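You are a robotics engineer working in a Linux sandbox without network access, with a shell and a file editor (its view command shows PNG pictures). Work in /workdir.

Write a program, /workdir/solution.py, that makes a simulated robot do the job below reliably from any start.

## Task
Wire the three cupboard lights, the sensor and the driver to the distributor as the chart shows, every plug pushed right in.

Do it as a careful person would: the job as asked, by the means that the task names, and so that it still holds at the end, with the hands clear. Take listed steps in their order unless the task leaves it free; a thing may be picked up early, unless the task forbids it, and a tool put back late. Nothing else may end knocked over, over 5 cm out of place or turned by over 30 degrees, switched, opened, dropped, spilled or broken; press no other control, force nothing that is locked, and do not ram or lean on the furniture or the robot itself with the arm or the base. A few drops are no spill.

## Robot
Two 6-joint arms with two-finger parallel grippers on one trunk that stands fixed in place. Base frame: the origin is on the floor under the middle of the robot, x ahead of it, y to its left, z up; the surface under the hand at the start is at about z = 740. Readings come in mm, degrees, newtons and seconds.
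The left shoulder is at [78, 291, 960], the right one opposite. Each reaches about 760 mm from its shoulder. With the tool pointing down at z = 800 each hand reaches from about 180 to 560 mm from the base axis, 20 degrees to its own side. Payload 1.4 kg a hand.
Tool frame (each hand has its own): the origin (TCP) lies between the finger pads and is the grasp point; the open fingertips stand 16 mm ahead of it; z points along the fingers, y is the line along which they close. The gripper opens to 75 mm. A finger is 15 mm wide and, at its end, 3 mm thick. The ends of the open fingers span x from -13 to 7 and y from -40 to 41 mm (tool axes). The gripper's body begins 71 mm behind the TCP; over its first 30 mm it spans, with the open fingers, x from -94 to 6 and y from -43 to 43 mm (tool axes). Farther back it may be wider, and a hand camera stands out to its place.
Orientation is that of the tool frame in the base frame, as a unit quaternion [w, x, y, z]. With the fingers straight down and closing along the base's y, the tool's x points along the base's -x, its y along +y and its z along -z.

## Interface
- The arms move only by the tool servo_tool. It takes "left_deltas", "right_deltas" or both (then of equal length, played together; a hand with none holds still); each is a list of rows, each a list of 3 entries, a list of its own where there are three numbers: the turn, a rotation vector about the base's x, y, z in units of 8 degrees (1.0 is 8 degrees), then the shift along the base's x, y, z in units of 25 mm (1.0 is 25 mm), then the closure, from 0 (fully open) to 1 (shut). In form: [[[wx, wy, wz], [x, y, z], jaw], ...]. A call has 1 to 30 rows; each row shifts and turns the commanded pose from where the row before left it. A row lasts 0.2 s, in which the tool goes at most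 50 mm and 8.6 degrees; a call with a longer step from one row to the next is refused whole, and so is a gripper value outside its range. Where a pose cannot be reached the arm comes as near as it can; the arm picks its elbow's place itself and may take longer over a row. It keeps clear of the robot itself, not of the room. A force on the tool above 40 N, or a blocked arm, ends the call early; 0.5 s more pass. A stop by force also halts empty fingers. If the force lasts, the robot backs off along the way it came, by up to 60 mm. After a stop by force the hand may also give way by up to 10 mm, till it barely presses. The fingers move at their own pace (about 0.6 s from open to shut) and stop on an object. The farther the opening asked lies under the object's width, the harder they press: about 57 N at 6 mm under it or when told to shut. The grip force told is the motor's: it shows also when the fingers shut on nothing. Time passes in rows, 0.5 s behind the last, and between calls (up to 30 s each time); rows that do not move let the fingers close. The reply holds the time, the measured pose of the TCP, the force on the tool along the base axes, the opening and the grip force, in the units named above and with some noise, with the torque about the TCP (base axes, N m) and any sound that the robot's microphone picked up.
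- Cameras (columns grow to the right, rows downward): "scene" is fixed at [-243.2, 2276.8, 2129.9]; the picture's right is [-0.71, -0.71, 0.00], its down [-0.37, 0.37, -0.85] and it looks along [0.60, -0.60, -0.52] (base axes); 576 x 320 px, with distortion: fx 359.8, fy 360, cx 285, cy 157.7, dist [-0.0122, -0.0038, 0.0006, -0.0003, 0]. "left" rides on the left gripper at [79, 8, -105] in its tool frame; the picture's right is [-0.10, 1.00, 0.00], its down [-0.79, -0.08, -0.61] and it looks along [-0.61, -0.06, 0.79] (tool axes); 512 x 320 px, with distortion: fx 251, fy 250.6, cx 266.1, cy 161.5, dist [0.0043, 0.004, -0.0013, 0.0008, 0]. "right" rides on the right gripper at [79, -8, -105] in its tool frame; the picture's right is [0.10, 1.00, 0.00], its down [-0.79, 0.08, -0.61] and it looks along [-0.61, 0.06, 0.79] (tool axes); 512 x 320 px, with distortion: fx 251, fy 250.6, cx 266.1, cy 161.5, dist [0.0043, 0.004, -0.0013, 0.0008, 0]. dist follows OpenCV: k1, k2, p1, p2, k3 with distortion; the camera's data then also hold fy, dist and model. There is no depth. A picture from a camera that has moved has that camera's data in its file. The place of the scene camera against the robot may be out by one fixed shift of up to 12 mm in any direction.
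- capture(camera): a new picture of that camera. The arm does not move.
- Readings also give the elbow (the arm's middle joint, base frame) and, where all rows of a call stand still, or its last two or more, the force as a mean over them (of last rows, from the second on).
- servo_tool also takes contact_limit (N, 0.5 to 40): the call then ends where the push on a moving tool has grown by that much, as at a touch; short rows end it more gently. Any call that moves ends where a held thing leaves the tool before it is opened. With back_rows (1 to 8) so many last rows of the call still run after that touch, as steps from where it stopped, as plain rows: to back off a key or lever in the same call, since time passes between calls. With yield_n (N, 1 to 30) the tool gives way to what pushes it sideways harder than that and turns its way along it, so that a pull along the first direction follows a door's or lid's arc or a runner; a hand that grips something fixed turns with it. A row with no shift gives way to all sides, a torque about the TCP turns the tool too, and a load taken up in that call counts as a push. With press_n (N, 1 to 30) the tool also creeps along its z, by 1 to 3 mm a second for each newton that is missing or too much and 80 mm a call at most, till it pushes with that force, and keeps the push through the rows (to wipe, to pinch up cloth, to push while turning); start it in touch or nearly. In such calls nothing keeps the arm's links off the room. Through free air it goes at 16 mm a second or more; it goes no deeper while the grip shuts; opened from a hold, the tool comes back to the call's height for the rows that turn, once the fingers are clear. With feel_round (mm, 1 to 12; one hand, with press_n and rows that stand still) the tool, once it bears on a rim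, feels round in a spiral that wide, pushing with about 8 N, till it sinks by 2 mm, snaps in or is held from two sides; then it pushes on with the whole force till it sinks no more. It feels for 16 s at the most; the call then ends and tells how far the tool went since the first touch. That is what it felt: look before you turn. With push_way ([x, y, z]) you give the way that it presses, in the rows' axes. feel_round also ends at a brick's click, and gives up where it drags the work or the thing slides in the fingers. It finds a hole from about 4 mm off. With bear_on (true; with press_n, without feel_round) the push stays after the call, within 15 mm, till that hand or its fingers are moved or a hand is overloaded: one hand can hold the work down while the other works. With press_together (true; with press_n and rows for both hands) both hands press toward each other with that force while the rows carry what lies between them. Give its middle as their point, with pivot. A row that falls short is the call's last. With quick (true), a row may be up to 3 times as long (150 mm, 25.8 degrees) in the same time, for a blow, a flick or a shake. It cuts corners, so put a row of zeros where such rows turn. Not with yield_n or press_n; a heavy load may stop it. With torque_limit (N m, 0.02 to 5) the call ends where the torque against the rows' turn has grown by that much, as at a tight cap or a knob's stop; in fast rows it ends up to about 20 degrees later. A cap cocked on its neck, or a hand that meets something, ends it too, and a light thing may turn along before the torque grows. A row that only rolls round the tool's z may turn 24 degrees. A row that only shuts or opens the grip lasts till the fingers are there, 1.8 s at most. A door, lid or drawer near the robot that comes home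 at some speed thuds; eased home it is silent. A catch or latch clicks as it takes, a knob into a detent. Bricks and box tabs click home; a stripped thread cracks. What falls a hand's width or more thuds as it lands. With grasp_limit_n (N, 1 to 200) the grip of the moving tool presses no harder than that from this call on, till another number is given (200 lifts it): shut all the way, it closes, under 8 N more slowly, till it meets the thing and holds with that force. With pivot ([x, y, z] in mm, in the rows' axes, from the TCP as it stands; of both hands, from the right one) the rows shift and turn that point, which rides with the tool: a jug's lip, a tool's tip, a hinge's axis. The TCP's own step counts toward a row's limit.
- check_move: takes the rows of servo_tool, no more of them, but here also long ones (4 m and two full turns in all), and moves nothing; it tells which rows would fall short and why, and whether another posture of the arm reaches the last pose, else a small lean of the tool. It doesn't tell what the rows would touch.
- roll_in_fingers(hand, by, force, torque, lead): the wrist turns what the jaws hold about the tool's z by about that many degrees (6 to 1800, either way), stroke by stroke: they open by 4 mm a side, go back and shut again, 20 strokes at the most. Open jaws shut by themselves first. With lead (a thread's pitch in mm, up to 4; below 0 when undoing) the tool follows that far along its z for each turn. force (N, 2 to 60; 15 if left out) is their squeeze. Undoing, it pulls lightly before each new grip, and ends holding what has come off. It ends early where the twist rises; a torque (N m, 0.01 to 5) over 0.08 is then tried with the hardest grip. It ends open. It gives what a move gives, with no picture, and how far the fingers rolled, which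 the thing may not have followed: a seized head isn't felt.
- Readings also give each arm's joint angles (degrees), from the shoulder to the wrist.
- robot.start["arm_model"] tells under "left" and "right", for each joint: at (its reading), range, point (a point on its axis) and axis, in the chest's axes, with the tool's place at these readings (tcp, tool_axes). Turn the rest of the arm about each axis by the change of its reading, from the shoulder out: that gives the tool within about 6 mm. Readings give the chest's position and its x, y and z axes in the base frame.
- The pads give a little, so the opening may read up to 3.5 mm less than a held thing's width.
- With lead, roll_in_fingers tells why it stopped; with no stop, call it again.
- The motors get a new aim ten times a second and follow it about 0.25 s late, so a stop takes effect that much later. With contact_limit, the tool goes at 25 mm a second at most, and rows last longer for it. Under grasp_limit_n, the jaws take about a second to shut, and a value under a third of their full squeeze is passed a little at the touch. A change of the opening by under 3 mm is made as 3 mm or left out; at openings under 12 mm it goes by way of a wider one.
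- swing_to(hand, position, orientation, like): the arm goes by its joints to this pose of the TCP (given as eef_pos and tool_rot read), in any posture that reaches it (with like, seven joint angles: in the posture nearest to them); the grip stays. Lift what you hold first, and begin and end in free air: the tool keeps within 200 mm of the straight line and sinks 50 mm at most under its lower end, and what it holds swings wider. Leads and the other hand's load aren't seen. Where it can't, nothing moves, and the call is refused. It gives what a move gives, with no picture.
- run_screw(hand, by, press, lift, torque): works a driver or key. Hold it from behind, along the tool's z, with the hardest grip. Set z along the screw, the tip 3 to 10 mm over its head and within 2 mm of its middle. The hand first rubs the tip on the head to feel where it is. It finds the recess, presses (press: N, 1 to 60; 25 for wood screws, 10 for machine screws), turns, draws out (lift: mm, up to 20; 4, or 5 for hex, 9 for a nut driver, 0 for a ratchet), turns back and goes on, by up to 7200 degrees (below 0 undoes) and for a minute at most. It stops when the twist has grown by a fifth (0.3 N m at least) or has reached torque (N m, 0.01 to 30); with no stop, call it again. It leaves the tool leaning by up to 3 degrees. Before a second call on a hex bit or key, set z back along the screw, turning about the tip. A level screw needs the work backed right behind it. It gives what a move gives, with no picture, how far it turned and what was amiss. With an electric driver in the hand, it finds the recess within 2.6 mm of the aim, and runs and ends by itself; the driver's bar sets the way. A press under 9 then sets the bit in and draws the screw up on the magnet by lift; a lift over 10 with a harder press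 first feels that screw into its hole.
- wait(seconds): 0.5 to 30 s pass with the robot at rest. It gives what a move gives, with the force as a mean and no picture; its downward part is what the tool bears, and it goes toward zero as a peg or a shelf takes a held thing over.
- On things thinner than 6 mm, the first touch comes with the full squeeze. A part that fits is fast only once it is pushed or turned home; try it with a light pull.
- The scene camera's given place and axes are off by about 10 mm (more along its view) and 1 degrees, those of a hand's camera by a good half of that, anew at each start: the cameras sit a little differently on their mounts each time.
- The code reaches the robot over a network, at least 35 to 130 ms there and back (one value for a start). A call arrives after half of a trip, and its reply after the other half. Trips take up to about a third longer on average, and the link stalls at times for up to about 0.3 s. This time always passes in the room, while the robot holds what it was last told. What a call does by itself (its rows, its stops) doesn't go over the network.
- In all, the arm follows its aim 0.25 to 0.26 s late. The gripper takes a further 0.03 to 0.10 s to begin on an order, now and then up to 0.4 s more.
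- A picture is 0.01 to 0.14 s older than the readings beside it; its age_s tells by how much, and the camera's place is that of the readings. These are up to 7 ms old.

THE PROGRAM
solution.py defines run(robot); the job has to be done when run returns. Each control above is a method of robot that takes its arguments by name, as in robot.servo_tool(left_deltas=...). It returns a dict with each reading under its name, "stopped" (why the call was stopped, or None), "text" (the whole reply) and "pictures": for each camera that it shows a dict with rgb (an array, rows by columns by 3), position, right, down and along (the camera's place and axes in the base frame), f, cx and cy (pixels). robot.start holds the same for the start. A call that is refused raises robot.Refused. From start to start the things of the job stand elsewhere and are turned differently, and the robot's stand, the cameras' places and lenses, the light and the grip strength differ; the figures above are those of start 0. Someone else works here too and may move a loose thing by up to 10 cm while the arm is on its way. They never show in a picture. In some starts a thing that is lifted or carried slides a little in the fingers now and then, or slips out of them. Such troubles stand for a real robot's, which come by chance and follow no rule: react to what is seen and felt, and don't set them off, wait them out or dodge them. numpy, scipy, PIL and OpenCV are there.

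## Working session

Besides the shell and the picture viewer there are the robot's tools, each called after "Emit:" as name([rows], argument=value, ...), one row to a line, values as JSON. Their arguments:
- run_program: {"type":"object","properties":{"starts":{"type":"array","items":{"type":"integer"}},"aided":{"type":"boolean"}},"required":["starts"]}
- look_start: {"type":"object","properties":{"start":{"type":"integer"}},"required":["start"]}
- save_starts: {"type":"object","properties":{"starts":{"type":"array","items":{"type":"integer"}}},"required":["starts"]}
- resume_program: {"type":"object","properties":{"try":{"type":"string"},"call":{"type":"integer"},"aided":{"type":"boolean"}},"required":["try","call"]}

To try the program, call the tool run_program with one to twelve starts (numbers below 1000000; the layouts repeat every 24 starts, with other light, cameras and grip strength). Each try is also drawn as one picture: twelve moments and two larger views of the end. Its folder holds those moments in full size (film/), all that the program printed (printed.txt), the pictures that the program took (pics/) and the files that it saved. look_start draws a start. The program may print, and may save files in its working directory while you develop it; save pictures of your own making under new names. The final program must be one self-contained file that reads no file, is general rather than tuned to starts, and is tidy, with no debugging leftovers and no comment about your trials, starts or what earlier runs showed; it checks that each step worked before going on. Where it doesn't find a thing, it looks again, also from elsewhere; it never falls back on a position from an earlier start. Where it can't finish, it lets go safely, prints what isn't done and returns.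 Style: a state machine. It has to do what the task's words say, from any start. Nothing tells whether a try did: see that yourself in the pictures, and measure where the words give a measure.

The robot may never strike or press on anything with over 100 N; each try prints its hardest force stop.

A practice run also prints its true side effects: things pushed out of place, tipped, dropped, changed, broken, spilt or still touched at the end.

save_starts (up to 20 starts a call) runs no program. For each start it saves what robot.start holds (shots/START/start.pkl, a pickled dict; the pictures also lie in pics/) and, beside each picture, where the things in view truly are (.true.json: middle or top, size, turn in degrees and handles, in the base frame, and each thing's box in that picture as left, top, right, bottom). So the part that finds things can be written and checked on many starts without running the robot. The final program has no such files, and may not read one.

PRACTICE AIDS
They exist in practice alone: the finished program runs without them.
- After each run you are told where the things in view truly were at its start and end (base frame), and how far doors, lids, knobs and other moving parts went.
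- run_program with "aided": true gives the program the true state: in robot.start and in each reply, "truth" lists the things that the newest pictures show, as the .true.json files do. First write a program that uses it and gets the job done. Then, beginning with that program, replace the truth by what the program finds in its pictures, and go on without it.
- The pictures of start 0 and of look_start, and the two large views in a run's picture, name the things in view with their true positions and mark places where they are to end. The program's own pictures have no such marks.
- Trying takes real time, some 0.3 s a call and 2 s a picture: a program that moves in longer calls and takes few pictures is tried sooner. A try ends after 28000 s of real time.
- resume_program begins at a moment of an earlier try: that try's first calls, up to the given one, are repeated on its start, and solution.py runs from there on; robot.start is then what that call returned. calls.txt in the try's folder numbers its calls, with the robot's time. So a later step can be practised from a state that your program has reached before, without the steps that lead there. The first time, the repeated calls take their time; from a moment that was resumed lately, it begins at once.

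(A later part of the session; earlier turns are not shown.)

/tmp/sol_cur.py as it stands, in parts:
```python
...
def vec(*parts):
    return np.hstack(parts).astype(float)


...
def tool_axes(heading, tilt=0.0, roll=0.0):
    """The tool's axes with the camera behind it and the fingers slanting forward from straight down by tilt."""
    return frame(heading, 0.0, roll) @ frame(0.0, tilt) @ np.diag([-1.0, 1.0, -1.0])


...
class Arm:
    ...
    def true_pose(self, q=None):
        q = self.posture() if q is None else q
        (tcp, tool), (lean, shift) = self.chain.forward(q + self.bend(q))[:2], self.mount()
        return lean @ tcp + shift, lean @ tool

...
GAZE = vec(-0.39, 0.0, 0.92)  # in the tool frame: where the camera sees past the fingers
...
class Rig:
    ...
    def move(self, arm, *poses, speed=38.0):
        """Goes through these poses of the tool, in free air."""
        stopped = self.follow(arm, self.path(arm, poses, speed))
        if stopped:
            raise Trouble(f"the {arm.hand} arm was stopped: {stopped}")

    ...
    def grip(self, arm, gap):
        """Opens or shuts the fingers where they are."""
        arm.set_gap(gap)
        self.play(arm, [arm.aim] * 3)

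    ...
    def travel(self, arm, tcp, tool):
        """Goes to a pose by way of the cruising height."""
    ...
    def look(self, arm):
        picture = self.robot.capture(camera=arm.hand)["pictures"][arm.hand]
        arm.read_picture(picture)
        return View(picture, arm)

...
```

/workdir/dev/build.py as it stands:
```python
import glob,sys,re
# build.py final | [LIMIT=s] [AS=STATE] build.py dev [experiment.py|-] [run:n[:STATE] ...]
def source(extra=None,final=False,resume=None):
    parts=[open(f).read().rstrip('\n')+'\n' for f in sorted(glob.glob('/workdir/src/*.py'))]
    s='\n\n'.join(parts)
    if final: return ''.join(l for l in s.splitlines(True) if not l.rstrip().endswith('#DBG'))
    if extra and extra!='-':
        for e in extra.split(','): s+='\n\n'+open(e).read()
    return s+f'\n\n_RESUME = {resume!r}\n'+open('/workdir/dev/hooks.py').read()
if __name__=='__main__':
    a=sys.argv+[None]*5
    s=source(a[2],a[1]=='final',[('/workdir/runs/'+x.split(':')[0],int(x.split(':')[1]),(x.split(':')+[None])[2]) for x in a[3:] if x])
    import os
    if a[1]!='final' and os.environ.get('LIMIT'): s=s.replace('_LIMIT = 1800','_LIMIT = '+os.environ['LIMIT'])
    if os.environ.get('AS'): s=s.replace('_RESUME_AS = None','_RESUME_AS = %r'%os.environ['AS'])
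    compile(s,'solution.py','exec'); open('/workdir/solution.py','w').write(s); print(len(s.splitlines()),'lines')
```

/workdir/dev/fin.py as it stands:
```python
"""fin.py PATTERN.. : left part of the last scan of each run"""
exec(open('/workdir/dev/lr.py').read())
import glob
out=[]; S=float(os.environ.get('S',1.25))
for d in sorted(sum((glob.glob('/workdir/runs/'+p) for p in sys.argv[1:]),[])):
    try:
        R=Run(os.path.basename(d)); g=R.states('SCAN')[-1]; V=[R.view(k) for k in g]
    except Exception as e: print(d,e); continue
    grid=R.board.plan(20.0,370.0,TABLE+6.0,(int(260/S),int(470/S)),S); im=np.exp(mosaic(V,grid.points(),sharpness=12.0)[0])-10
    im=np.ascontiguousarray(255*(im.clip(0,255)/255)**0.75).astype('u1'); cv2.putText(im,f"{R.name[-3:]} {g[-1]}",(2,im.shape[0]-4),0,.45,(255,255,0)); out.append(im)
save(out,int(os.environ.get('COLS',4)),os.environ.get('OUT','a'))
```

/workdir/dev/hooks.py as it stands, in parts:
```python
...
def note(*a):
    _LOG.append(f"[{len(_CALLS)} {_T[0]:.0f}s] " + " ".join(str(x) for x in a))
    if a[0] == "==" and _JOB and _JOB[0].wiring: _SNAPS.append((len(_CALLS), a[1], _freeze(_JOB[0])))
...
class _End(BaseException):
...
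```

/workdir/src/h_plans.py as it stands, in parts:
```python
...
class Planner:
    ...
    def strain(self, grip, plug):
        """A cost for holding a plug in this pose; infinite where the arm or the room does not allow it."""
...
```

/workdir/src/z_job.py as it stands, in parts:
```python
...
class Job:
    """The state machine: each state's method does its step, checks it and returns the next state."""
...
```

```bash
cd /workdir; grep -v settle runs/054_start266/log.txt | cut -c1-260 | sed -n 1,110p
```

```text
[0 0s] == SURVEY
[11 12s] tips [[201.1, 135.0], [340.4, 121.8]] [-0.97 -3.07 -2.45] [np.float64(0.41), np.float64(0.41)]
[22 25s] tips [[199.2, 114.5], [337.1, 127.0]] [-4.21 -0.62 -5.83] [np.float64(0.1), np.float64(0.1)]
[22 25s] board [493.98 -75.97   0.  ] -0.5 0.75891495
[71 98s] board [494.5  -76.52   0.  ] -0.59 [ 0.52 -0.55 -0.    0.23] 133 133 0.2
[71 98s] board [494.5  -76.52   0.  ] -0.59 [ 0.   -0.    0.    0.23] 133 133 0.2
[71 98s] board [494.5  -76.52   0.  ] -0.59 [ 0.    0.   -0.    0.23] 133 133 0.2
[71 98s] survey [1974, 2057] 133 [ 0.29 -0.02  0.05 -3.96 -1.63 -2.92  0.2  -0.03  1.73  3.27 -0.17 -0.04 -0.11  0.01 -0.57  1.82  0.94  0.02 -0.91] [-0.91  0.25 -0.19 -2.04 -1.24  0.11  0.2  -0.07  2.32  3.32  0.13 -0.14  0.06  0.45  0.57 -1.82 -0.47 -0.08 -1
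[71 98s] == CHART
[73 102s]    lamp 297.0 [ 1.   -0.88  0.24  0.11  0.09] [-0.22  0.03  0.19]
[73 102s]    digit [0.71 0.76 0.95 0.66]
[73 102s]    lamp 213.0 [-0.88  1.    0.3  -0.12 -0.1 ] [ 0.3   0.22 -0.52]
[73 102s]    digit [0.97 0.65 0.78 0.7 ]
[73 102s]    lamp -223.0 [ 0.06  0.39  0.99 -0.04 -0.03] [-0.1   0.2  -0.11]
[73 102s]    digit [0.67 0.59 0.69 0.97]
[73 102s] chart {297.0: '3', 213.0: '1', -223.0: '4'}
[75 104s]    lamp 297.0 [ 1.   -0.88  0.22  0.08  0.07] [-0.22  0.03  0.19]
[75 104s]    digit [0.71 0.79 0.95 0.66]
[75 104s]    lamp 213.0 [-0.88  1.    0.31 -0.1  -0.07] [ 0.3   0.22 -0.52]
[75 104s]    digit [0.98 0.62 0.73 0.73]
[75 104s]    lamp -223.0 [ 0.05  0.39  0.99 -0.04 -0.02] [-0.1   0.2  -0.11]
[75 104s]    digit [0.66 0.6  0.66 0.96]
[75 104s] chart {297.0: '3', 213.0: '1', -223.0: '4'}
[75 104s] == SCAN
[92 125s] scan white 6 [([-90.0, 398.0], 82, 2.1, 1.3), ([-122.0, -131.0], -89, 1.9, 1.4), ([-109.0, -60.0], -101, 1.9, 1.4), ([-175.0, -65.0], -101, 1.9, 1.6), ([-25.0, 407.0], 80, 1.9, 1.0), ([-141.0, 337.0], 94, 1.6, 0.8)]
[92 125s] scan black 2 [([-92.0, 241.0], 113, 1.6, 1.2), ([-12.0, -49.0], -76, 0.9, 0.8)]
[92 125s] scan red 1 [([-132.0, -227.0], 150, 2.0, 1.9)]
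[92 125s] traced [([-109, -60], [-90, 398], 13), ([-175, -65], [-90, 398], 6), ([-122, -131], [-141, 337], 6), ([-109, -60], [-25, 407], 15)] best [[[-109, -60], [-25, 407]], [[-175, -65], [-90, 398]], [[-141, 337], [-122, -131]]] [28. 63.]
[92 125s] == CHOOSE
[92 125s] margin 28
[92 125s]    cable [([-66.0, 188.0], -81, 1.0), ([-62.0, 171.0], -71, 0.9), ([-70.0, 202.0], -71, 0.8), ([-46.0, 131.0], -71, 0.8), ([-20.0, 4.0], -81, 0.8), ([-57.0, 157.0], -71, 0.8), ([-23.0, 18.0], -81, 0.8), ([-16.0, -11.0], -71, 0.8), ([-79.0, 220.0], -6
[92 125s] plan black [-12. -49.] -76 to 80.0 right cost 4.6 z [ 0.    0.64 -0.77]  DRAW along 0 roll 0.0 goal ([-43.0, -56.0], -76)
[92 125s] == INSPECT
[95 136s] inspect [(array([1.58, 1.4 , 0.  ]), -1.5, 1.57, 1.19)]
[95 136s]    cable [([-66.0, 188.0], -81, 1.0), ([-62.0, 171.0], -71, 0.9), ([-70.0, 202.0], -71, 0.8), ([-46.0, 131.0], -71, 0.8), ([-20.0, 4.0], -81, 0.8), ([-57.0, 157.0], -71, 0.8), ([-23.0, 18.0], -81, 0.8), ([-16.0, -11.0], -71, 0.8), ([-79.0, 220.0], -6
[95 136s] plan black [-11. -50.] -78 to 80.0 right cost 5.0 z [ 0.    0.74 -0.67]  DRAW along 0 roll 0.0 goal ([-42.0, -57.0], -78)
[95 136s] == DRAW
[99 144s] down [0.03 1.03 4.32] [-5.3 -1.4  5.1]
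[102 147s] TROUBLE DRAW something lies under the fingers
[102 147s] == RECOVER
[104 151s] == SCAN
[121 171s] scan white 6 [([-90.0, 397.0], 83, 2.1, 1.5), ([-122.0, -132.0], -89, 2.0, 1.5), ([-175.0, -65.0], -101, 1.9, 1.7), ([-25.0, 406.0], 80, 1.8, 1.1), ([-109.0, -60.0], -101, 1.8, 1.1), ([-141.0, 338.0], 94, 1.7, 1.3)]
[121 171s] scan black 2 [([-92.0, 241.0], 116, 1.6, 1.2), ([-13.0, -49.0], -72, 1.2, 0.4)]
[121 171s] scan red 1 [([-136.0, -220.0], 148, 1.6, 1.7)]
[121 171s] traced [([-109, -60], [-90, 397], 12), ([-175, -65], [-90, 397], 6), ([-122, -132], [-141, 338], 5), ([-109, -60], [-25, 406], 25)] best [[[-109, -60], [-25, 406]], [[-175, -65], [-90, 397]], [[-141, 338], [-122, -132]]] [ 47. 116.]
[121 171s] == CHOOSE
[121 171s] margin 47
[121 171s]    cable [([-66.0, 185.0], -81, 1.0), ([-70.0, 199.0], -71, 0.9), ([-63.0, 171.0], -81, 0.9), ([-77.0, 215.0], -61, 0.9), ([-57.0, 156.0], -71, 0.8), ([-26.0, 38.0], -91, 0.8), ([-49.0, 137.0], -71, 0.8), ([-26.0, 75.0], -91, 0.8), ([-16.0, -12.0], 
[121 171s] plan black [-13. -49.] -72 to 80.0 left cost 6.4 z [ 0.5  -0.07 -0.87]  TUG along -72 roll 0.0 goal ([-83.0, 72.0], -72)
[121 171s] == TUG
[126 188s] down [0.68 2.19 0.81] [-0.6  0.7  3. ]
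[130 192s] bear [0.18 0.9  0.3 ] [-4.2  2.8  4.4]
[132 194s] shut [-0.81  2.66  0.47] [ 0.35 -0.14  0.1 ] 0.0 [-2.5  2.   6.5]
[135 206s] == SCAN
[152 228s] scan white 6 [([-90.0, 400.0], 82, 1.9, 1.2), ([-175.0, -65.0], -101, 1.9, 1.7), ([-122.0, -133.0], -89, 1.9, 1.5), ([-25.0, 407.0], 80, 1.8, 1.2), ([-142.0, 338.0], 96, 1.8, 1.1), ([-109.0, -59.0], -103, 1.7, 1.0)]
[152 228s] scan black 2 [([-86.0, 372.0], 80, 1.7, 1.3), ([-67.0, 76.0], -69, 1.6, 1.4)]
[152 228s] scan red 1 [([-132.0, -228.0], 153, 1.7, 1.6)]
[152 228s] traced [([-109, -59], [-90, 400], 11), ([-175, -65], [-90, 400], 7), ([-122, -133], [-142, 338], 5), ([-175, -65], [-109, -59], 52), ([-109, -59], [-25, 407], 11)] best [[[-109, -59], [-25, 407]], [[-175, -65], [-90, 400]], [[-142, 338], [-122, -133
[152 228s] == CHOOSE
[152 228s] margin 77
[152 228s] plan black [-67.  76.] -69 to 80.0 left cost 2.8 z [ 0.17  0.   -0.98]  PICK along -3 roll 0.0 goal ([-46.0, 110.0], -4)
[152 228s] == INSPECT
[156 241s] inspect [(array([1.01, 0.82, 0.  ]), 1.5, 1.81, 1.26)]
[156 241s] plan black [-66.  75.] -68 to 80.0 left cost 2.7 z [ 0.17  0.   -0.98]  PICK along -3 roll 0.0 goal ([-46.0, 110.0], -3)
[156 241s] == PICK
[160 248s] down [0.01 0.61 0.93] [-2.6  2.   3. ]
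[164 252s] shut [ 0.48 -1.5   1.23] [-0.66  0.11 -0.14] 12.3 [ 3.  -1.7  3.1]
[165 254s] == LAY
[169 264s] == SCAN
[186 284s] scan white 6 [([-90.0, 402.0], 79, 2.1, 1.5), ([-123.0, -132.0], -89, 1.9, 1.4), ([-176.0, -64.0], -100, 1.8, 1.6), ([-25.0, 408.0], 80, 1.8, 1.1), ([-141.0, 339.0], 94, 1.8, 1.1), ([-109.0, -58.0], -103, 1.7, 1.0), ([-107.0, -16.0], 88, 0.9, 0.2)]
[186 284s] scan black 2 [([-87.0, 360.0], 76, 1.6, 1.1), ([-43.0, 91.0], -28, 1.5, 1.4)]
[186 284s] scan red 1 [([-136.0, -220.0], 157, 1.6, 0.5)]
[186 284s] traced [([-109, -58], [-90, 402], 10), ([-176, -64], [-90, 402], 8), ([-123, -132], [-141, 339], 5), ([-176, -64], [-109, -58], 45), ([-109, -58], [-25, 408], 6)] best [[[-109, -58], [-25, 408]], [[-176, -64], [-90, 402]], [[-141, 339], [-123, -132]
[186 284s] == CHOOSE
[186 284s] margin 108
[186 284s] plan white [-109.  -58.] -103 to 48.0 left cost 0.5 z [ 0.44  0.   -0.9 ]  PICK along -3 roll 0 goal None
[186 284s] == INSPECT
[190 298s] inspect [(array([0.04, 1.  , 0.  ]), 0.5, 1.82, 1.19)]
[190 298s] plan white [-109.  -59.] -102 to 48.0 left cost 0.5 z [ 0.44  0.   -0.9 ]  PICK along -3 roll 0 goal None
[190 298s] == PICK
[194 305s] down [0.16 1.09 1.95] [-1.  -1.2  1.3]
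[196 307s] shut [-0.31  0.44 -0.12] [-0.27  0.45  0.41] 12.3 [-1.9  2.7  2.2]
[197 310s] == GAUGE
[201 318s] in hand 0.0 0.0 1.5 1.05 12.3 | -9.875877190404427 0.0 13.617534390995313 -0.8959967267604618 -0.0 0.4440606553552546 0.0 1.0 0.0 -0.4440606553552546 0.0 -0.8959967267604618
[201 318s] == INSERT
[203 323s] offsets [(139.0, array([0. , 1.1])), (80.0, array([-0. ,  0.9])), (48.0, array([-0. ,  0.9])), (-48.0, array([-0.1,  1.2]))]
[213 334s] probe [0.0, 1.2] (0.0, 0)
[215 337s]   push 1.5 [ 8.29 -1.06 -1.35] [-5.6  4.1  1.9] 
[215 337s]   shove 4
[216 339s]   push 4 [ 7.24 -1.42 -1.59] [ 0.1 -4.   0.4] 
[216 339s]   shove 7
[217 340s]   push 7 [ 7.13 -1.22 -1.93] [-10.4   4.5  -0.1] 
[217 340s]   shove 10
[218 343s]   push 10 [ 5.59 -1.2  -1.75] [-14.8   3.7  -0.4] 
[218 343s]   shove 13
[219 347s]   push 10.0 [ 4.43 -1.2  -2.02] [-12.7   2.7  -0.8] 
[219 347s]   shove 16
[220 352s]   push 10.0 [ 0.44 -1.19 -1.75] [-12.3   3.   -0.4] snap
[222 354s]   eased [-0.5  -0.25 -1.68] [-3.5  3.2 -0.5] 12.3 snap
[224 358s] == SCAN
[241 378s] scan white 5 [([-91.0, 400.0], 79, 2.0, 1.4), ([-175.0, -65.0], -100, 1.9, 1.6), ([-12.0, 436.0], 78, 1.8, 1.0), ([-159.0, 366.0], 49, 1.3, 0.4), ([-64.0, 163.0], -39, 1.1, 0.5), ([-156.0, 162.0], -29, 1.0, 0.3)]
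[241 378s] scan black 2 [([-89.0, 363.0], 74, 1.5, 0.5), ([-62.0, 70.0], -67, 1.4, 1.2)]
[241 378s] scan red 1 [([-132.0, -227.0], 146, 1.5, 1.7)]
[241 378s] traced [([-175, -65], [-91, 400], 51), ([0, 48], [-12, 436], 13)] best [[[-12, 436], [0, 48]], [[-175, -65], [-91, 400]], [[-159, 366], [-64, 163]]] [44. 62.]
[241 378s] == CHOOSE
[241 378s] margin 44
[241 378s] plan white [-64. 163.] -39 to -16.0 left cost 0.9 z [ 0.56  0.   -0.83]  PICK along -3 roll 0 goal None
[241 378s] == INSPECT
[245 391s] inspect []
[248 395s] inspect []
```

View /workdir/runs/054_start266/film.png

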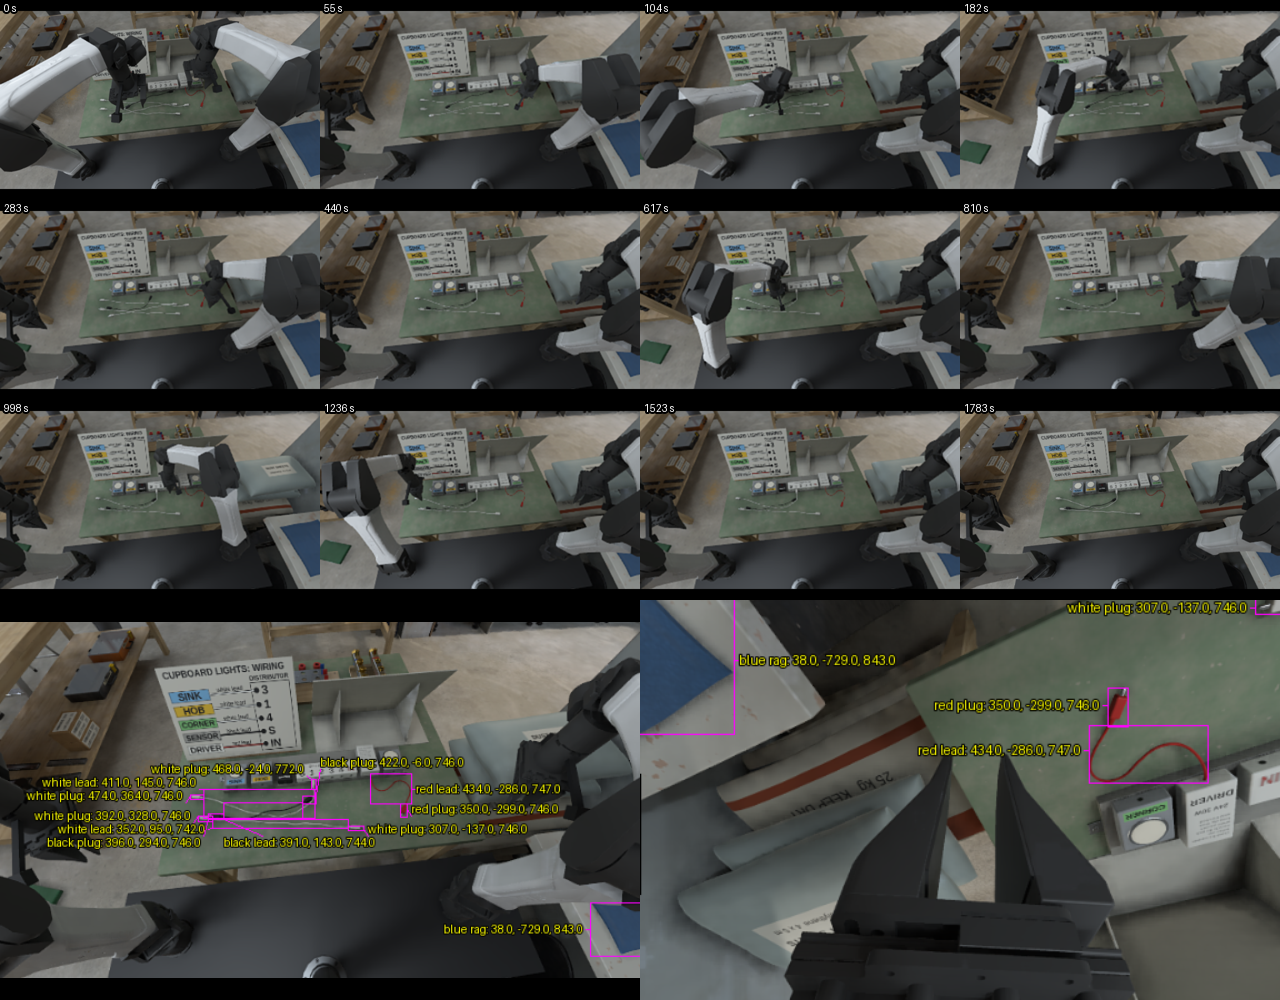

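```bash
cd /workdir; G=0.7 python3 dev/pic.py 054_start266 0.8 3 186-245; sed -n 186,250p runs/054_start266/calls.txt | cut -c1-150
```

```text
186 284.3 s capture
187 292.9 s servo_tool
188 297.3 s servo_tool
189 298.5 s servo_tool
190 298.5 s capture
191 300.4 s servo_tool
192 302.0 s servo_tool
193 303.4 s servo_tool
194 305.1 s servo_tool
195 306.1 s servo_tool
196 307.4 s servo_tool
197 309.8 s servo_tool
198 316.2 s servo_tool
199 316.2 s capture
200 318.2 s servo_tool
201 318.2 s capture
202 322.7 s servo_tool
203 322.7 s capture
204 324.7 s servo_tool
205 326.0 s servo_tool
206 327.0 s servo_tool
207 328.0 s servo_tool
208 329.1 s servo_tool
209 330.1 s servo_tool
210 331.2 s servo_tool
211 332.2 s servo_tool
212 333.1 s servo_tool
213 334.1 s servo_tool
214 335.0 s servo_tool
215 337.4 s servo_tool
216 338.7 s servo_tool
217 339.9 s servo_tool
218 343.2 s servo_tool
219 347.2 s servo_tool
220 352.4 s servo_tool
221 353.5 s servo_tool
222 354.5 s servo_tool
223 355.8 s servo_tool
224 358.5 s servo_tool
225 361.3 s servo_tool
226 361.3 s capture
227 362.9 s servo_tool
228 362.9 s capture
229 364.9 s servo_tool
230 365.0 s capture
231 366.6 s servo_tool
232 366.6 s capture
233 369.8 s servo_tool
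234 373.0 s servo_tool
235 373.0 s capture
236 374.6 s servo_tool
237 374.6 s capture
238 376.8 s servo_tool
239 376.8 s capture
240 378.4 s servo_tool
241 378.4 s capture
242 386.9 s servo_tool
243 390.0 s servo_tool
244 391.2 s servo_tool
245 391.2 s capture
246 393.9 s servo_tool
247 395.0 s servo_tool
248 395.1 s capture
249 399.3 s servo_tool
250 400.5 s servo_tool
```

View /workdir/view/a.png

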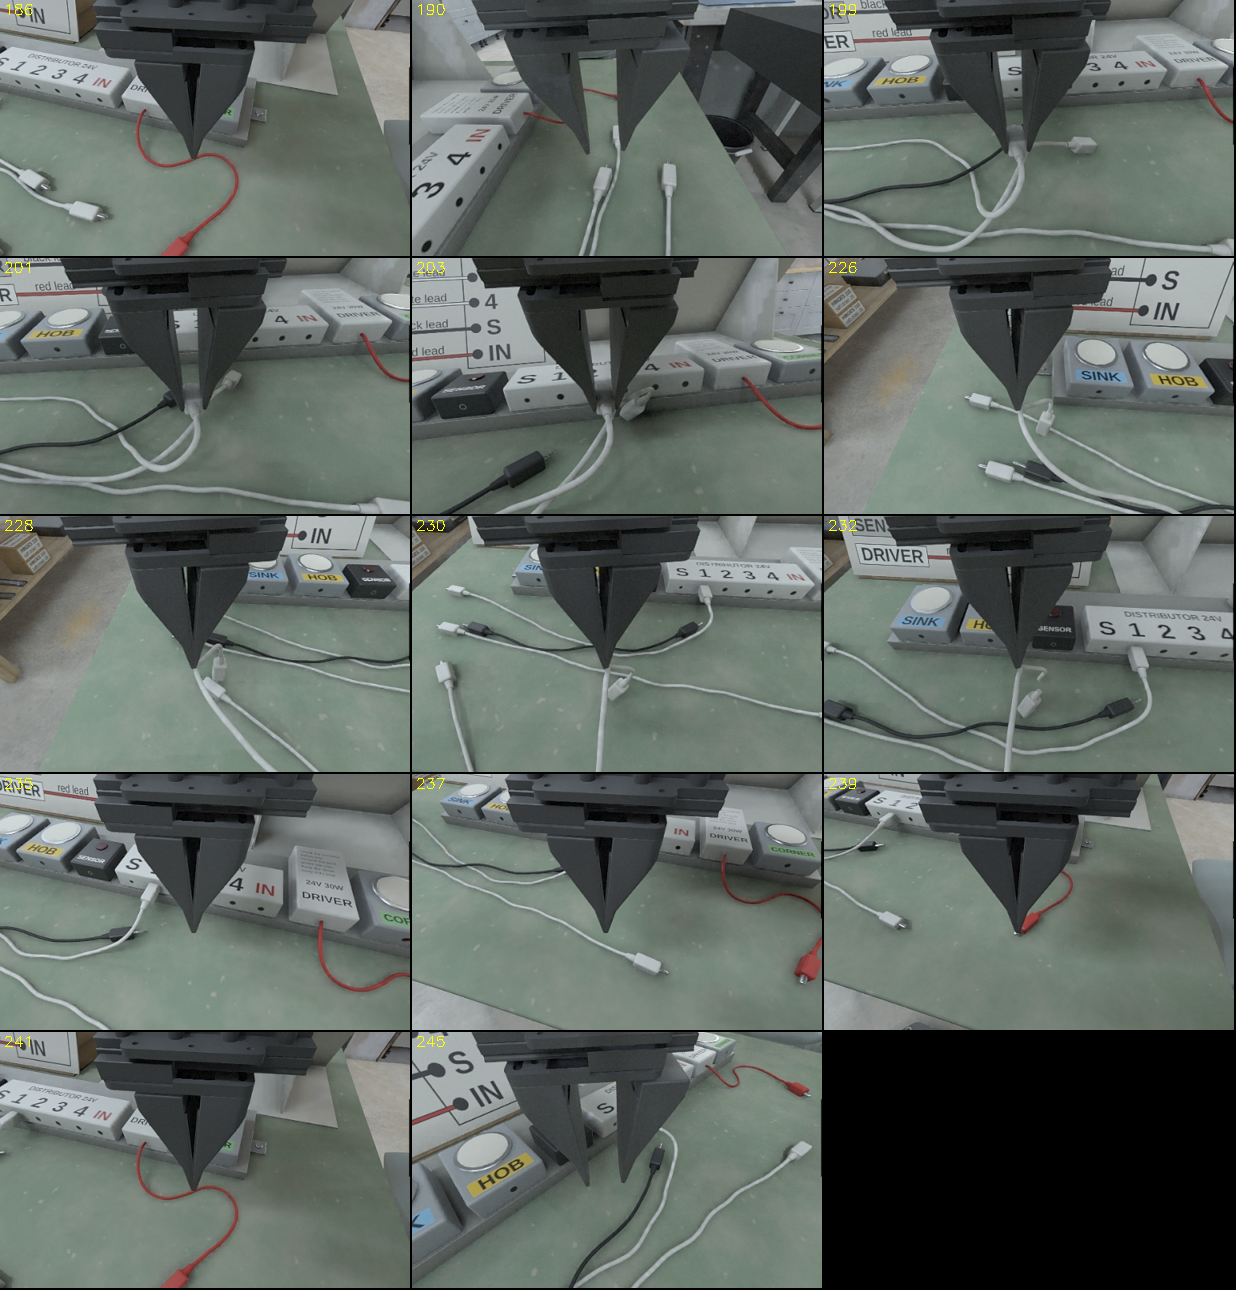

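```bash
cd /workdir; python3 dev/fin.py '054_*' >/dev/null; cp view/a.png view/fin054.png; for d in runs/054_*; do echo $d $(grep margin $d/log.txt | awk '{print $4}' | tr '\n' ' '); done; python3 - <<'E'
import cv2; print(cv2.imread('/workdir/view/fin054.png').shape)
E
```

```text
runs/054_start266 28 47 77 108 44 74 76 76 76 74 76 76 75 77 76 76 76 76 77 77 77 77 74 77 77 76 76 76 77 76 76 77 77 77 76 76
runs/054_start267 71 120 120 89 87 91 93 91 88 999 999 999 999
runs/054_start268 24 39 80 100 73 94 95 95 120 120 120 999 999 999 999
runs/054_start269 72 120 120 120 120 98 94 94 117 120 999 999 999 999 999
runs/054_start270 2 4 5 10 29 45 63 77 93 93 999 999 999 999 999
runs/054_start271 73 73 120 120 106 104 105 120 118 999 999 999 999
runs/054_start272 65 95 77 80 83 83 88 89 89 999 999 999 999
runs/054_start273 69 120 120 115 109 79 97 97 120 120 999 999 999 999
runs/054_start284 43 87 108 37 73 111 120 120 107 999 999 999 999
runs/054_start287 19 30 66 104 98 120 52 103 120 120 120 120 999 999 999 999
runs/054_start301 31 67 99 73 14 32 34 38 42 44 6 30 30 30 999 999 999 999
runs/054_start491 49 89 89 60 60 106 106 93 93 120 93 118 118 118 118 118 118 118 118 999 999 999 999 999
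(630, 1512, 3)
```

View /workdir/view/fin054.png

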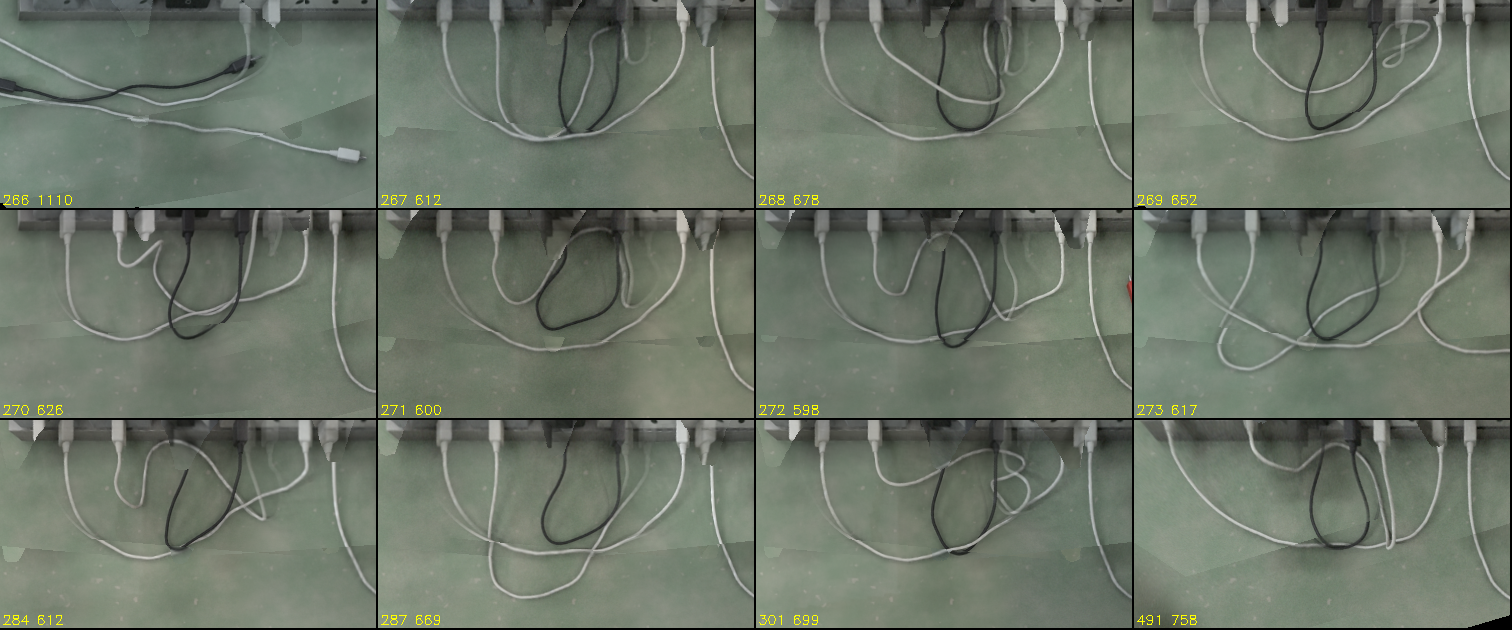

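```bash
cd /workdir
sed -n 1,214p src/a_geometry.py | sed -n 60,214p; ls dev/*.py | tr '\n' ' '
```

```text
    return cv2.Rodrigues(rot)[0].ravel()


def nearest_rotation(m):
    u, _, vt = np.linalg.svd(np.asarray(m, float))
    return u @ vt


def from_quaternion(q):
    q = np.asarray(q, float) / norm(q)
    k = skew(q[1:])
    return np.eye(3) + 2.0 * q[0] * k + 2.0 * k @ k


def frame(heading, pitch=0.0, roll=0.0):
    """Axes of a thing that points along heading, its nose raised by pitch, its top leaning to the right by roll."""
    heading, pitch, roll = np.radians([heading, pitch, roll])
    return turn([0, 0, heading]) @ turn([0, -pitch, 0]) @ turn([roll, 0, 0])


def tool_axes(heading, tilt=0.0, roll=0.0):
    """The tool's axes with the camera behind it and the fingers slanting forward from straight down by tilt."""
    return frame(heading, 0.0, roll) @ frame(0.0, tilt) @ np.diag([-1.0, 1.0, -1.0])


def blur(image, sigma):
    return cv2.GaussianBlur(image, (0, 0), sigma)


def masked_blur(image, weight, sigma):
    total = blur(weight, sigma) + 1e-4
    if image.ndim == 3:
        weight, total = weight[..., None], total[..., None]
    return blur(image * weight, sigma) / total


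def disc(radius):
    return cv2.getStructuringElement(cv2.MORPH_ELLIPSE, (2 * radius + 1, 2 * radius + 1))


def grow(mask, radius):
    return cv2.dilate(mask.astype(np.uint8), disc(radius)) > 0


def shrink(mask, radius):
    return cv2.erode(mask.astype(np.uint8), disc(radius)) > 0


def lookup(image, u, v):
    """Bilinear samples of an image at any number of places."""
    shape, count = np.shape(u), np.size(u)
    padded = np.zeros((2, -(-count // 1024) * 1024), np.float32)
    padded[0, :count], padded[1, :count] = np.ravel(u), np.ravel(v)
    values = cv2.remap(image, *padded.reshape(2, -1, 1024), cv2.INTER_LINEAR, borderMode=cv2.BORDER_REPLICATE)
    return values.reshape((-1,) + image.shape[2:])[:count].reshape(shape + image.shape[2:])


class Grid:
    """A raster on a plane: cell [row, column] lies at origin + step * (row * down + column * right)."""

    def __init__(self, origin, down, right, shape, step=1.0):
        self.origin, self.down, self.right = vec(origin), vec(down), vec(right)
        self.shape, self.step = shape, step

    def place(self, row, column):
        return self.origin + self.step * (np.multiply.outer(row, self.down) + np.multiply.outer(column, self.right))

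    def points(self):
        return self.place(*np.indices(self.shape))

    def cell(self, points):
        offset = (points - self.origin) / self.step
        return offset @ self.down, offset @ self.right


# The finger as (z, front x, thickness) in the tool frame, from its end to the gripper's body.
FINGER = ((16.0, -5.5, 2.5), (-12.0, -31.0, 7.5), (-36.0, -53.0, 16.0), (-52.0, -80.0, 22.0), (-62.0, -94.0, 22.0))
FINGER_BACK = 6.5
FINGERTIP = np.array([FINGER_BACK, 0.0, FINGER[0][0]])


def finger_slices(gap):
    """The corners of the convex pieces of both fingers and of the gripper's body, in the tool frame."""
    pieces = [np.array([(x, side * (gap / 2 + y), z) for z, front, thick in pair
                        for x in (front, FINGER_BACK) for y in (0.0, thick)])
              for side in (-1, 1) for pair in zip(FINGER, FINGER[1:])]
    half = max(45.0, gap / 2 + 22.0)
    return pieces + [np.array(list(itertools.product((-94.0, 7.0), (-half, half), (-57.0, -80.0))))]


class View:
    """A picture of a hand's camera with the arm's posture and the best estimate of where the camera was."""

    def __init__(self, picture, arm):
        self.arm, self.gap, self.posture = arm, arm.gap, arm.posture()
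        self.rgb = np.ascontiguousarray(picture["rgb"])
        self.log = np.log(self.rgb.astype(np.float32) + 10.0)
        self.lens = np.array([[picture["f"], 0, picture["cx"]], [0, picture.get("fy", picture["f"]), picture["cy"]],
                              [0, 0, 1.0]])
        self.dist = vec(picture.get("dist", np.zeros(5)))
        self.slack = np.zeros(6)
        self.update()

    def update(self):
        """Places the tool and the camera by the arm's model and this picture's own correction."""
        tcp, axes = self.arm.true_pose(self.posture)
        eye, lens_axes = self.arm.camera()
        spin = turn(self.slack[3:])
        self.tool = spin @ axes
        self.eye, self.axes = tcp + axes @ eye + self.slack[:3], self.tool @ lens_axes
        self.tcp = self.eye - self.tool @ eye
        self._open = None

    def project(self, points):
        local = (points - self.eye) @ self.axes
        depth = np.maximum(local[..., 2], 1.0)
        x, y = np.clip(local[..., 0] / depth, -3, 3), np.clip(local[..., 1] / depth, -3, 3)
        k1, k2, p1, p2, k3 = self.dist
        r2 = np.minimum(x * x + y * y, 2.0)
        radial = 1 + r2 * (k1 + r2 * (k2 + r2 * k3))
        u = self.lens[0, 0] * (x * radial + 2 * p1 * x * y + p2 * (r2 + 2 * x * x)) + self.lens[0, 2]
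        v = self.lens[1, 1] * (y * radial + p1 * (r2 + 2 * y * y) + 2 * p2 * x * y) + self.lens[1, 2]
        return np.where(local[..., 2] > 1.0, u, -1e3), v

    def undistort(self, pixels):
        return cv2.undistortPoints(np.reshape(pixels, (-1, 1, 2)).astype(float), self.lens, self.dist).reshape(-1, 2)

    def on_plane(self, pixels, point, normal=UP):
        """Where the rays through these pixels meet a plane."""
        flat = self.undistort(pixels)
        rays = np.c_[flat, np.ones(len(flat))] @ self.axes.T
        return self.eye + rays * (((point - self.eye) @ normal) / (rays @ normal))[:, None]

    def hand_mask(self):
        mask = np.zeros(self.rgb.shape[:2], np.uint8)
        for piece in finger_slices(self.gap):
            corners = np.column_stack(self.project(self.tcp + piece @ self.tool.T))
            cv2.fillConvexPoly(mask, cv2.convexHull(np.round(corners * 8).astype(np.int32)), 1, shift=3)
        return mask

    def open_mask(self):
        """1 where the picture shows the room and 0 on the hand itself and at the rim."""
        if self._open is None:
            self._open = (~grow(self.hand_mask(), self.arm.hand_margin)).astype(np.float32)
            self._open[[0, -1]] = self._open[:, [0, 1, -1]] = 0.0
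        return self._open

    def sample(self, points, image=None):
        """The colours (logarithmic, unless another image is given) at these points and whether they are in view."""
        u, v = self.project(points)
        return lookup(self.log if image is None else image, u, v), lookup(self.open_mask(), u, v) > 0.99


def greenness(log_rgb):
    return log_rgb[..., 1] - 0.5 * (log_rgb[..., 0] + log_rgb[..., 2])
dev/an1.py dev/an2.py dev/an3.py dev/build.py dev/cache.py dev/cal1.py dev/cc.py dev/cl.py dev/dry.py dev/e1.py dev/e60.py dev/ed.py dev/exp2.py dev/exp3.py dev/exp4.py dev/exp5.py dev/exp6.py dev/exp6a.py dev/exp7.py dev/exp8.py dev/exp_body.py dev/exp_ring.py dev/explib.py dev/far.py dev/fin.py dev/fing.py dev/fpic.py dev/geo.py dev/geo2.py dev/hooks.py dev/ih.py dev/ih10.py dev/ih11.py dev/ih12.py dev/ih13.py dev/ih2.py dev/ih20.py dev/ih3.py dev/ih4.py dev/ih5.py dev/ih6.py dev/ih7.py dev/ih8.py dev/ih9.py dev/ihx.py dev/ins.py dev/kin.py dev/lag.py dev/lag2.py dev/lag3.py dev/ld.py dev/lr.py dev/mksnaps.py dev/mo.py dev/norun.py dev/ortho.py dev/ortho2.py dev/pic.py dev/pu.py dev/reach.py dev/redo.py dev/rp.py dev/same.py dev/sfm.py dev/sfm2.py dev/sfm3.py dev/sfm4.py dev/sfm5.py dev/t1.py dev/t10.py dev/t11.py dev/t12.py dev/t13.py dev/t14.py dev/t15.py dev/t16.py dev/t17.py dev/t18.py dev/t19.py dev/t2.py dev/t20.py dev/t21.py dev/t22.py dev/t23.py dev/t24.py dev/t25.py dev/t26.py dev/t27.py dev/t3.py dev/t30.py dev/t31.py dev/t32.py dev/t33.py dev/t34.py dev/t35.py dev/t36.py dev/t37.py dev/t38.py dev/t39.py dev/t4.py dev/t40.py dev/t41.py dev/t42.py dev/t43.py dev/t44.py dev/t45.py dev/t46.py dev/t47.py dev/t48.py dev/t5.py dev/t50.py dev/t51.py dev/t52.py dev/t53.py dev/t54.py dev/t55.py dev/t56.py dev/t57.py dev/t58.py dev/t6.py dev/t61.py dev/t62.py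 dev/t63.py dev/t64.py dev/t65.py dev/t66.py dev/t67.py dev/t68.py dev/t69.py dev/t7.py dev/t70.py dev/t71.py dev/t72.py dev/t73.py dev/t8.py dev/t9.py dev/tidy1.py dev/tips.py dev/truth.py dev/tugs.py dev/unused.py dev/up.py dev/x_hook.py dev/x_jam.py 
```

```bash
cd /workdir; cat dev/x_hook.py | head -50; cat > dev/x_hang.py <<'E'
def _scan(self):
    rig, (left, right) = self.rig, self.arms
    def both():
        rig.look(left); rig.look(right); note("forces", left.force, left.gap)
    at, rot = left.true_pose(); note("left at", at)
    rig.look(left)
    rig.move(left, (vec(380, 60, 900), tool_axes(0, 0)), speed=20)
    tip = vec(380, 60, 884)
    for heading, tilt, far in ((75, 45, 200), (45, 55, 200), (105, 40, 200)):
        tool = tool_axes(heading, tilt); tcp = tip - tool @ (right.eye + far * GAZE)
        note(heading, tcp, right.strain(tcp, tool))
        if right.strain(tcp, tool) < math.inf:
            rig.travel(right, tcp, tool); both()
    rig.grip(left, 45.0); both()
    rig.grip(left, 75.0); both()
    rig.grip(left, 0.0); both()
    rig.grip(left, 22.0); both()
    raise _End()
Job.scan = _scan
E
python3 dev/build.py dev dev/x_hang.py 054_start266:224:SCAN
```

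```text
def _x(self):
    rig, arm = self.rig, self.arms[0]
    rig.look(arm)
    at, rot = arm.true_pose()
    rig.move(arm, (at + 30 * UP, rot), speed=14.0); rig.look(arm)
    rig.move(arm, (at + 60 * UP, rot), speed=14.0); rig.look(arm)
    rig.move(arm, (at + 60 * UP, tool_axes(0, 0)), speed=14.0); rig.look(arm)
    rig.move(arm, (at + 60 * UP + [-50, 0, 0], tool_axes(0, 0)), speed=14.0); rig.look(arm)
    rig.move(arm, (at + 30 * UP + [-50, 100, 0], tool_axes(0, 0)), speed=20.0); rig.look(arm)
    rig.move(arm, (at + 30 * UP + [-50, 200, 0], tool_axes(0, 0)), speed=20.0); rig.look(arm)
    raise _End()
Job.scan = _x
2549 lines
```

Emit:
resume_program(try="054_start266", call=224)

```text
start 266: the program ran to its end; ended at 647 s after 332 calls; force stops 0; side effects: light white lead is still touched; picture: runs/055_start266/film.png
truly, at the start (base frame, mm): white lead middle [349.0, 94.0, 742.0]; white plug middle [393.0, 324.0, 746.0], turned -95.0 degrees; white plug middle [307.0, -138.0, 746.0], turned 74.0 degrees; white lead middle [364.0, 30.0, 743.0]; white plug middle [342.0, 264.0, 746.0], turned -79.0 degrees; white plug middle [360.0, -204.0, 746.0], turned 56.0 degrees; white lead middle [416.0, 101.0, 742.0]; white plug middle [458.0, 333.0, 746.0], turned -138.0 degrees; white plug middle [373.0, -132.0, 746.0], turned 86.0 degrees; black lead middle [441.0, 27.0, 744.0]; black plug middle [390.0, 170.0, 747.0], turned -65.0 degrees; black plug middle [471.0, -124.0, 746.0], turned -180.0 degrees; red lead middle [434.0, -286.0, 747.0]; red plug middle [350.0, -299.0, 746.0], turned 65.0 degrees; manifold leaflet middle [709.0, -260.0, 873.0], turned 90.0 degrees
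truly, at the end (base frame, mm): white lead middle [348.0, 96.0, 742.0]; white plug middle [392.0, 328.0, 746.0], turned -38.0 degrees; white plug middle [307.0, -137.0, 746.0], turned 18.0 degrees; white lead middle [217.0, 384.0, 865.0]; white plug middle [343.0, 315.0, 746.0], turned 120.0 degrees; white plug middle [234.0, 408.0, 920.0], turned 61.0 degrees; white lead middle [411.0, 145.0, 746.0]; white plug middle [473.0, 364.0, 746.0], turned -88.0 degrees; white plug middle [468.0, -24.0, 772.0], turned 141.0 degrees; black lead middle [382.0, 142.0, 744.0]; black plug middle [396.0, 292.0, 746.0], turned -31.0 degrees; black plug middle [420.0, -2.0, 746.0], turned 81.0 degrees; red lead middle [434.0, -286.0, 747.0]; red plug middle [350.0, -299.0, 746.0], turned 65.0 degrees; blue rag middle [38.0, -729.0, 843.0], its own corners [[142.0, -609.0, 843.0], [-75.0, -623.0, 844.0], [-63.0, -842.0, 843.0], [155.0, -829.0, 844.0]], 100% lying open
Could not find the loose plugs: the right arm was stopped: out of reach.
Could not find the loose plugs: the right arm was stopped: out of reach.
Could not find the loose plugs: the right arm was stopped: out of reach.
Could not find the loose plugs: the right arm was stopped: out of reach.
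Could not find the loose plugs: the right arm was stopped: out of reach.
Could not find the loose plugs: the right arm was stopped: out of reach.
Could not find the loose plugs: the right arm was stopped: out of reach.
Could not find the loose plugs: the right arm was stopped: out of reach.
Could not find the loose plugs: the right arm was stopped: out of reach.
Could not find the loose plugs: the right arm was stopped: out of reach.
Could not find the loose plugs: the right arm was stopped: out of reach.
Could not find the loose plugs: the right arm was stopped: out of reach.
Could not find the loose plugs: the right arm was stopped: out of reach.
Could not find the loose plugs: the right arm was stopped: out of reach.
Could not find the loose plugs: the right arm was stopped: out of reach.
Could not find the loose plugs: the right arm was stopped: out of reach.
Could not find the loose plugs: the right arm was stopped: out of reach.
Could not find the loose plugs: the right arm was stopped: out of reach.
Could not find the loose plugs: the right arm was stopped: out of reach.
Could not find the loose plugs: the right arm was stopped: out of reach.
Could not find the loose plugs: the right arm was stopped: out of reach.
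Could not find the loose plugs: the right arm was stopped: out of reach.
Could not find the loose plugs: the right arm was stopped: out of reach.
Could not find the loose plugs: the right arm was stopped: out of reach.
Could not find the loose plugs: the right arm was stopped: out of reach.
Could not find the loose plugs: the right arm was stopped: out of reach.
Could not find the loose plugs: the right arm was stopped: out of reach.
Could not find the loose plugs: the right arm was stopped: out of reach.
Could not find the loose plugs: the right arm was stopped: out of reach.
Could not find the loose plugs: the right arm was stopped: out of reach.
Not done: these plugs are not right in: white, white, white, white, white, black, black, red.
```

```bash
cd /workdir; head -24 runs/055_start266/log.txt | cut -c1-200; ls runs/055_start266/pics | head -20; head -c 600 solution.py | head -5; tail -3 solution.py | cut -c1-120
```

```text
[224 358s] == SCAN
[224 358s] left at [475.25 -29.9  891.06]
[226 362s] 75 [357.64  10.01 933.54] 0.07828305870836921
[229 366s] forces [ 1.9 -2.8  0.8] 22.2
[229 366s] 45 [330.13  22.38 923.4 ] 0.11419518570383688
[232 368s] forces [ 3.  -2.5  1.1] 22.2
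[232 368s] 105 [384.46   9.89 938.07] 0.15755371370994425
[233 370s] TROUBLE SCAN the right arm was stopped: out of reach
[233 370s] == RECOVER
[235 373s] == SCAN
[235 373s] left at [383.02  63.05 899.37]
[237 374s] 75 [357.64  10.01 933.54] 0.07828305870836921
[240 375s] forces [ 3.  -1.8  0.2] 22.2
[240 375s] 45 [330.13  22.38 923.4 ] 0.11419518570383688
[243 377s] forces [ 3.1 -1.   0.6] 22.2
[243 377s] 105 [384.46   9.89 938.07] 0.15755371370994425
[244 380s] TROUBLE SCAN the right arm was stopped: out of reach
[244 380s] == RECOVER
[246 382s] == SCAN
[246 382s] left at [383.43  63.88 899.62]
[248 383s] 75 [357.64  10.01 933.54] 0.07828305870836921
[251 384s] forces [ 3.1 -2.7  0.7] 22.2
[251 384s] 45 [330.13  22.38 923.4 ] 0.11419518570383688
[254 386s] forces [ 2.5 -2.2 -0.3] 22.2
262_left.json
262_left.png
265_left.json
265_left.png
266_right.json
266_right.png
268_left.json
268_left.png
269_right.json
269_right.png
274_left.json
274_left.png
277_left.json
277_left.png
278_right.json
278_right.png
280_left.json
280_left.png
281_right.json
281_right.png
"""Wires three cupboard lights, a sensor and a driver to a distributor, as the chart behind them shows."""

import collections
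import enum
import functools
        note(_tb.format_exc()); print(_tb.format_exc()[-600:])
    note("cpu", _tm.process_time(), "peak MB", _rs.getrusage(_rs.RUSAGE_SELF).ru_maxrss // 1024); _dump_views("views.pkl
    _pk.dump((dict(rec.start), _CALLS), open("calls.pkl", "wb")); open("log.txt", "w").write("\n".join(_LOG) + "\n")
```

```bash
cd /workdir; python3 dev/build.py final; G=0.7 python3 dev/pic.py 055_start266 1.3 2 225-232
```

```text
2365 lines
```

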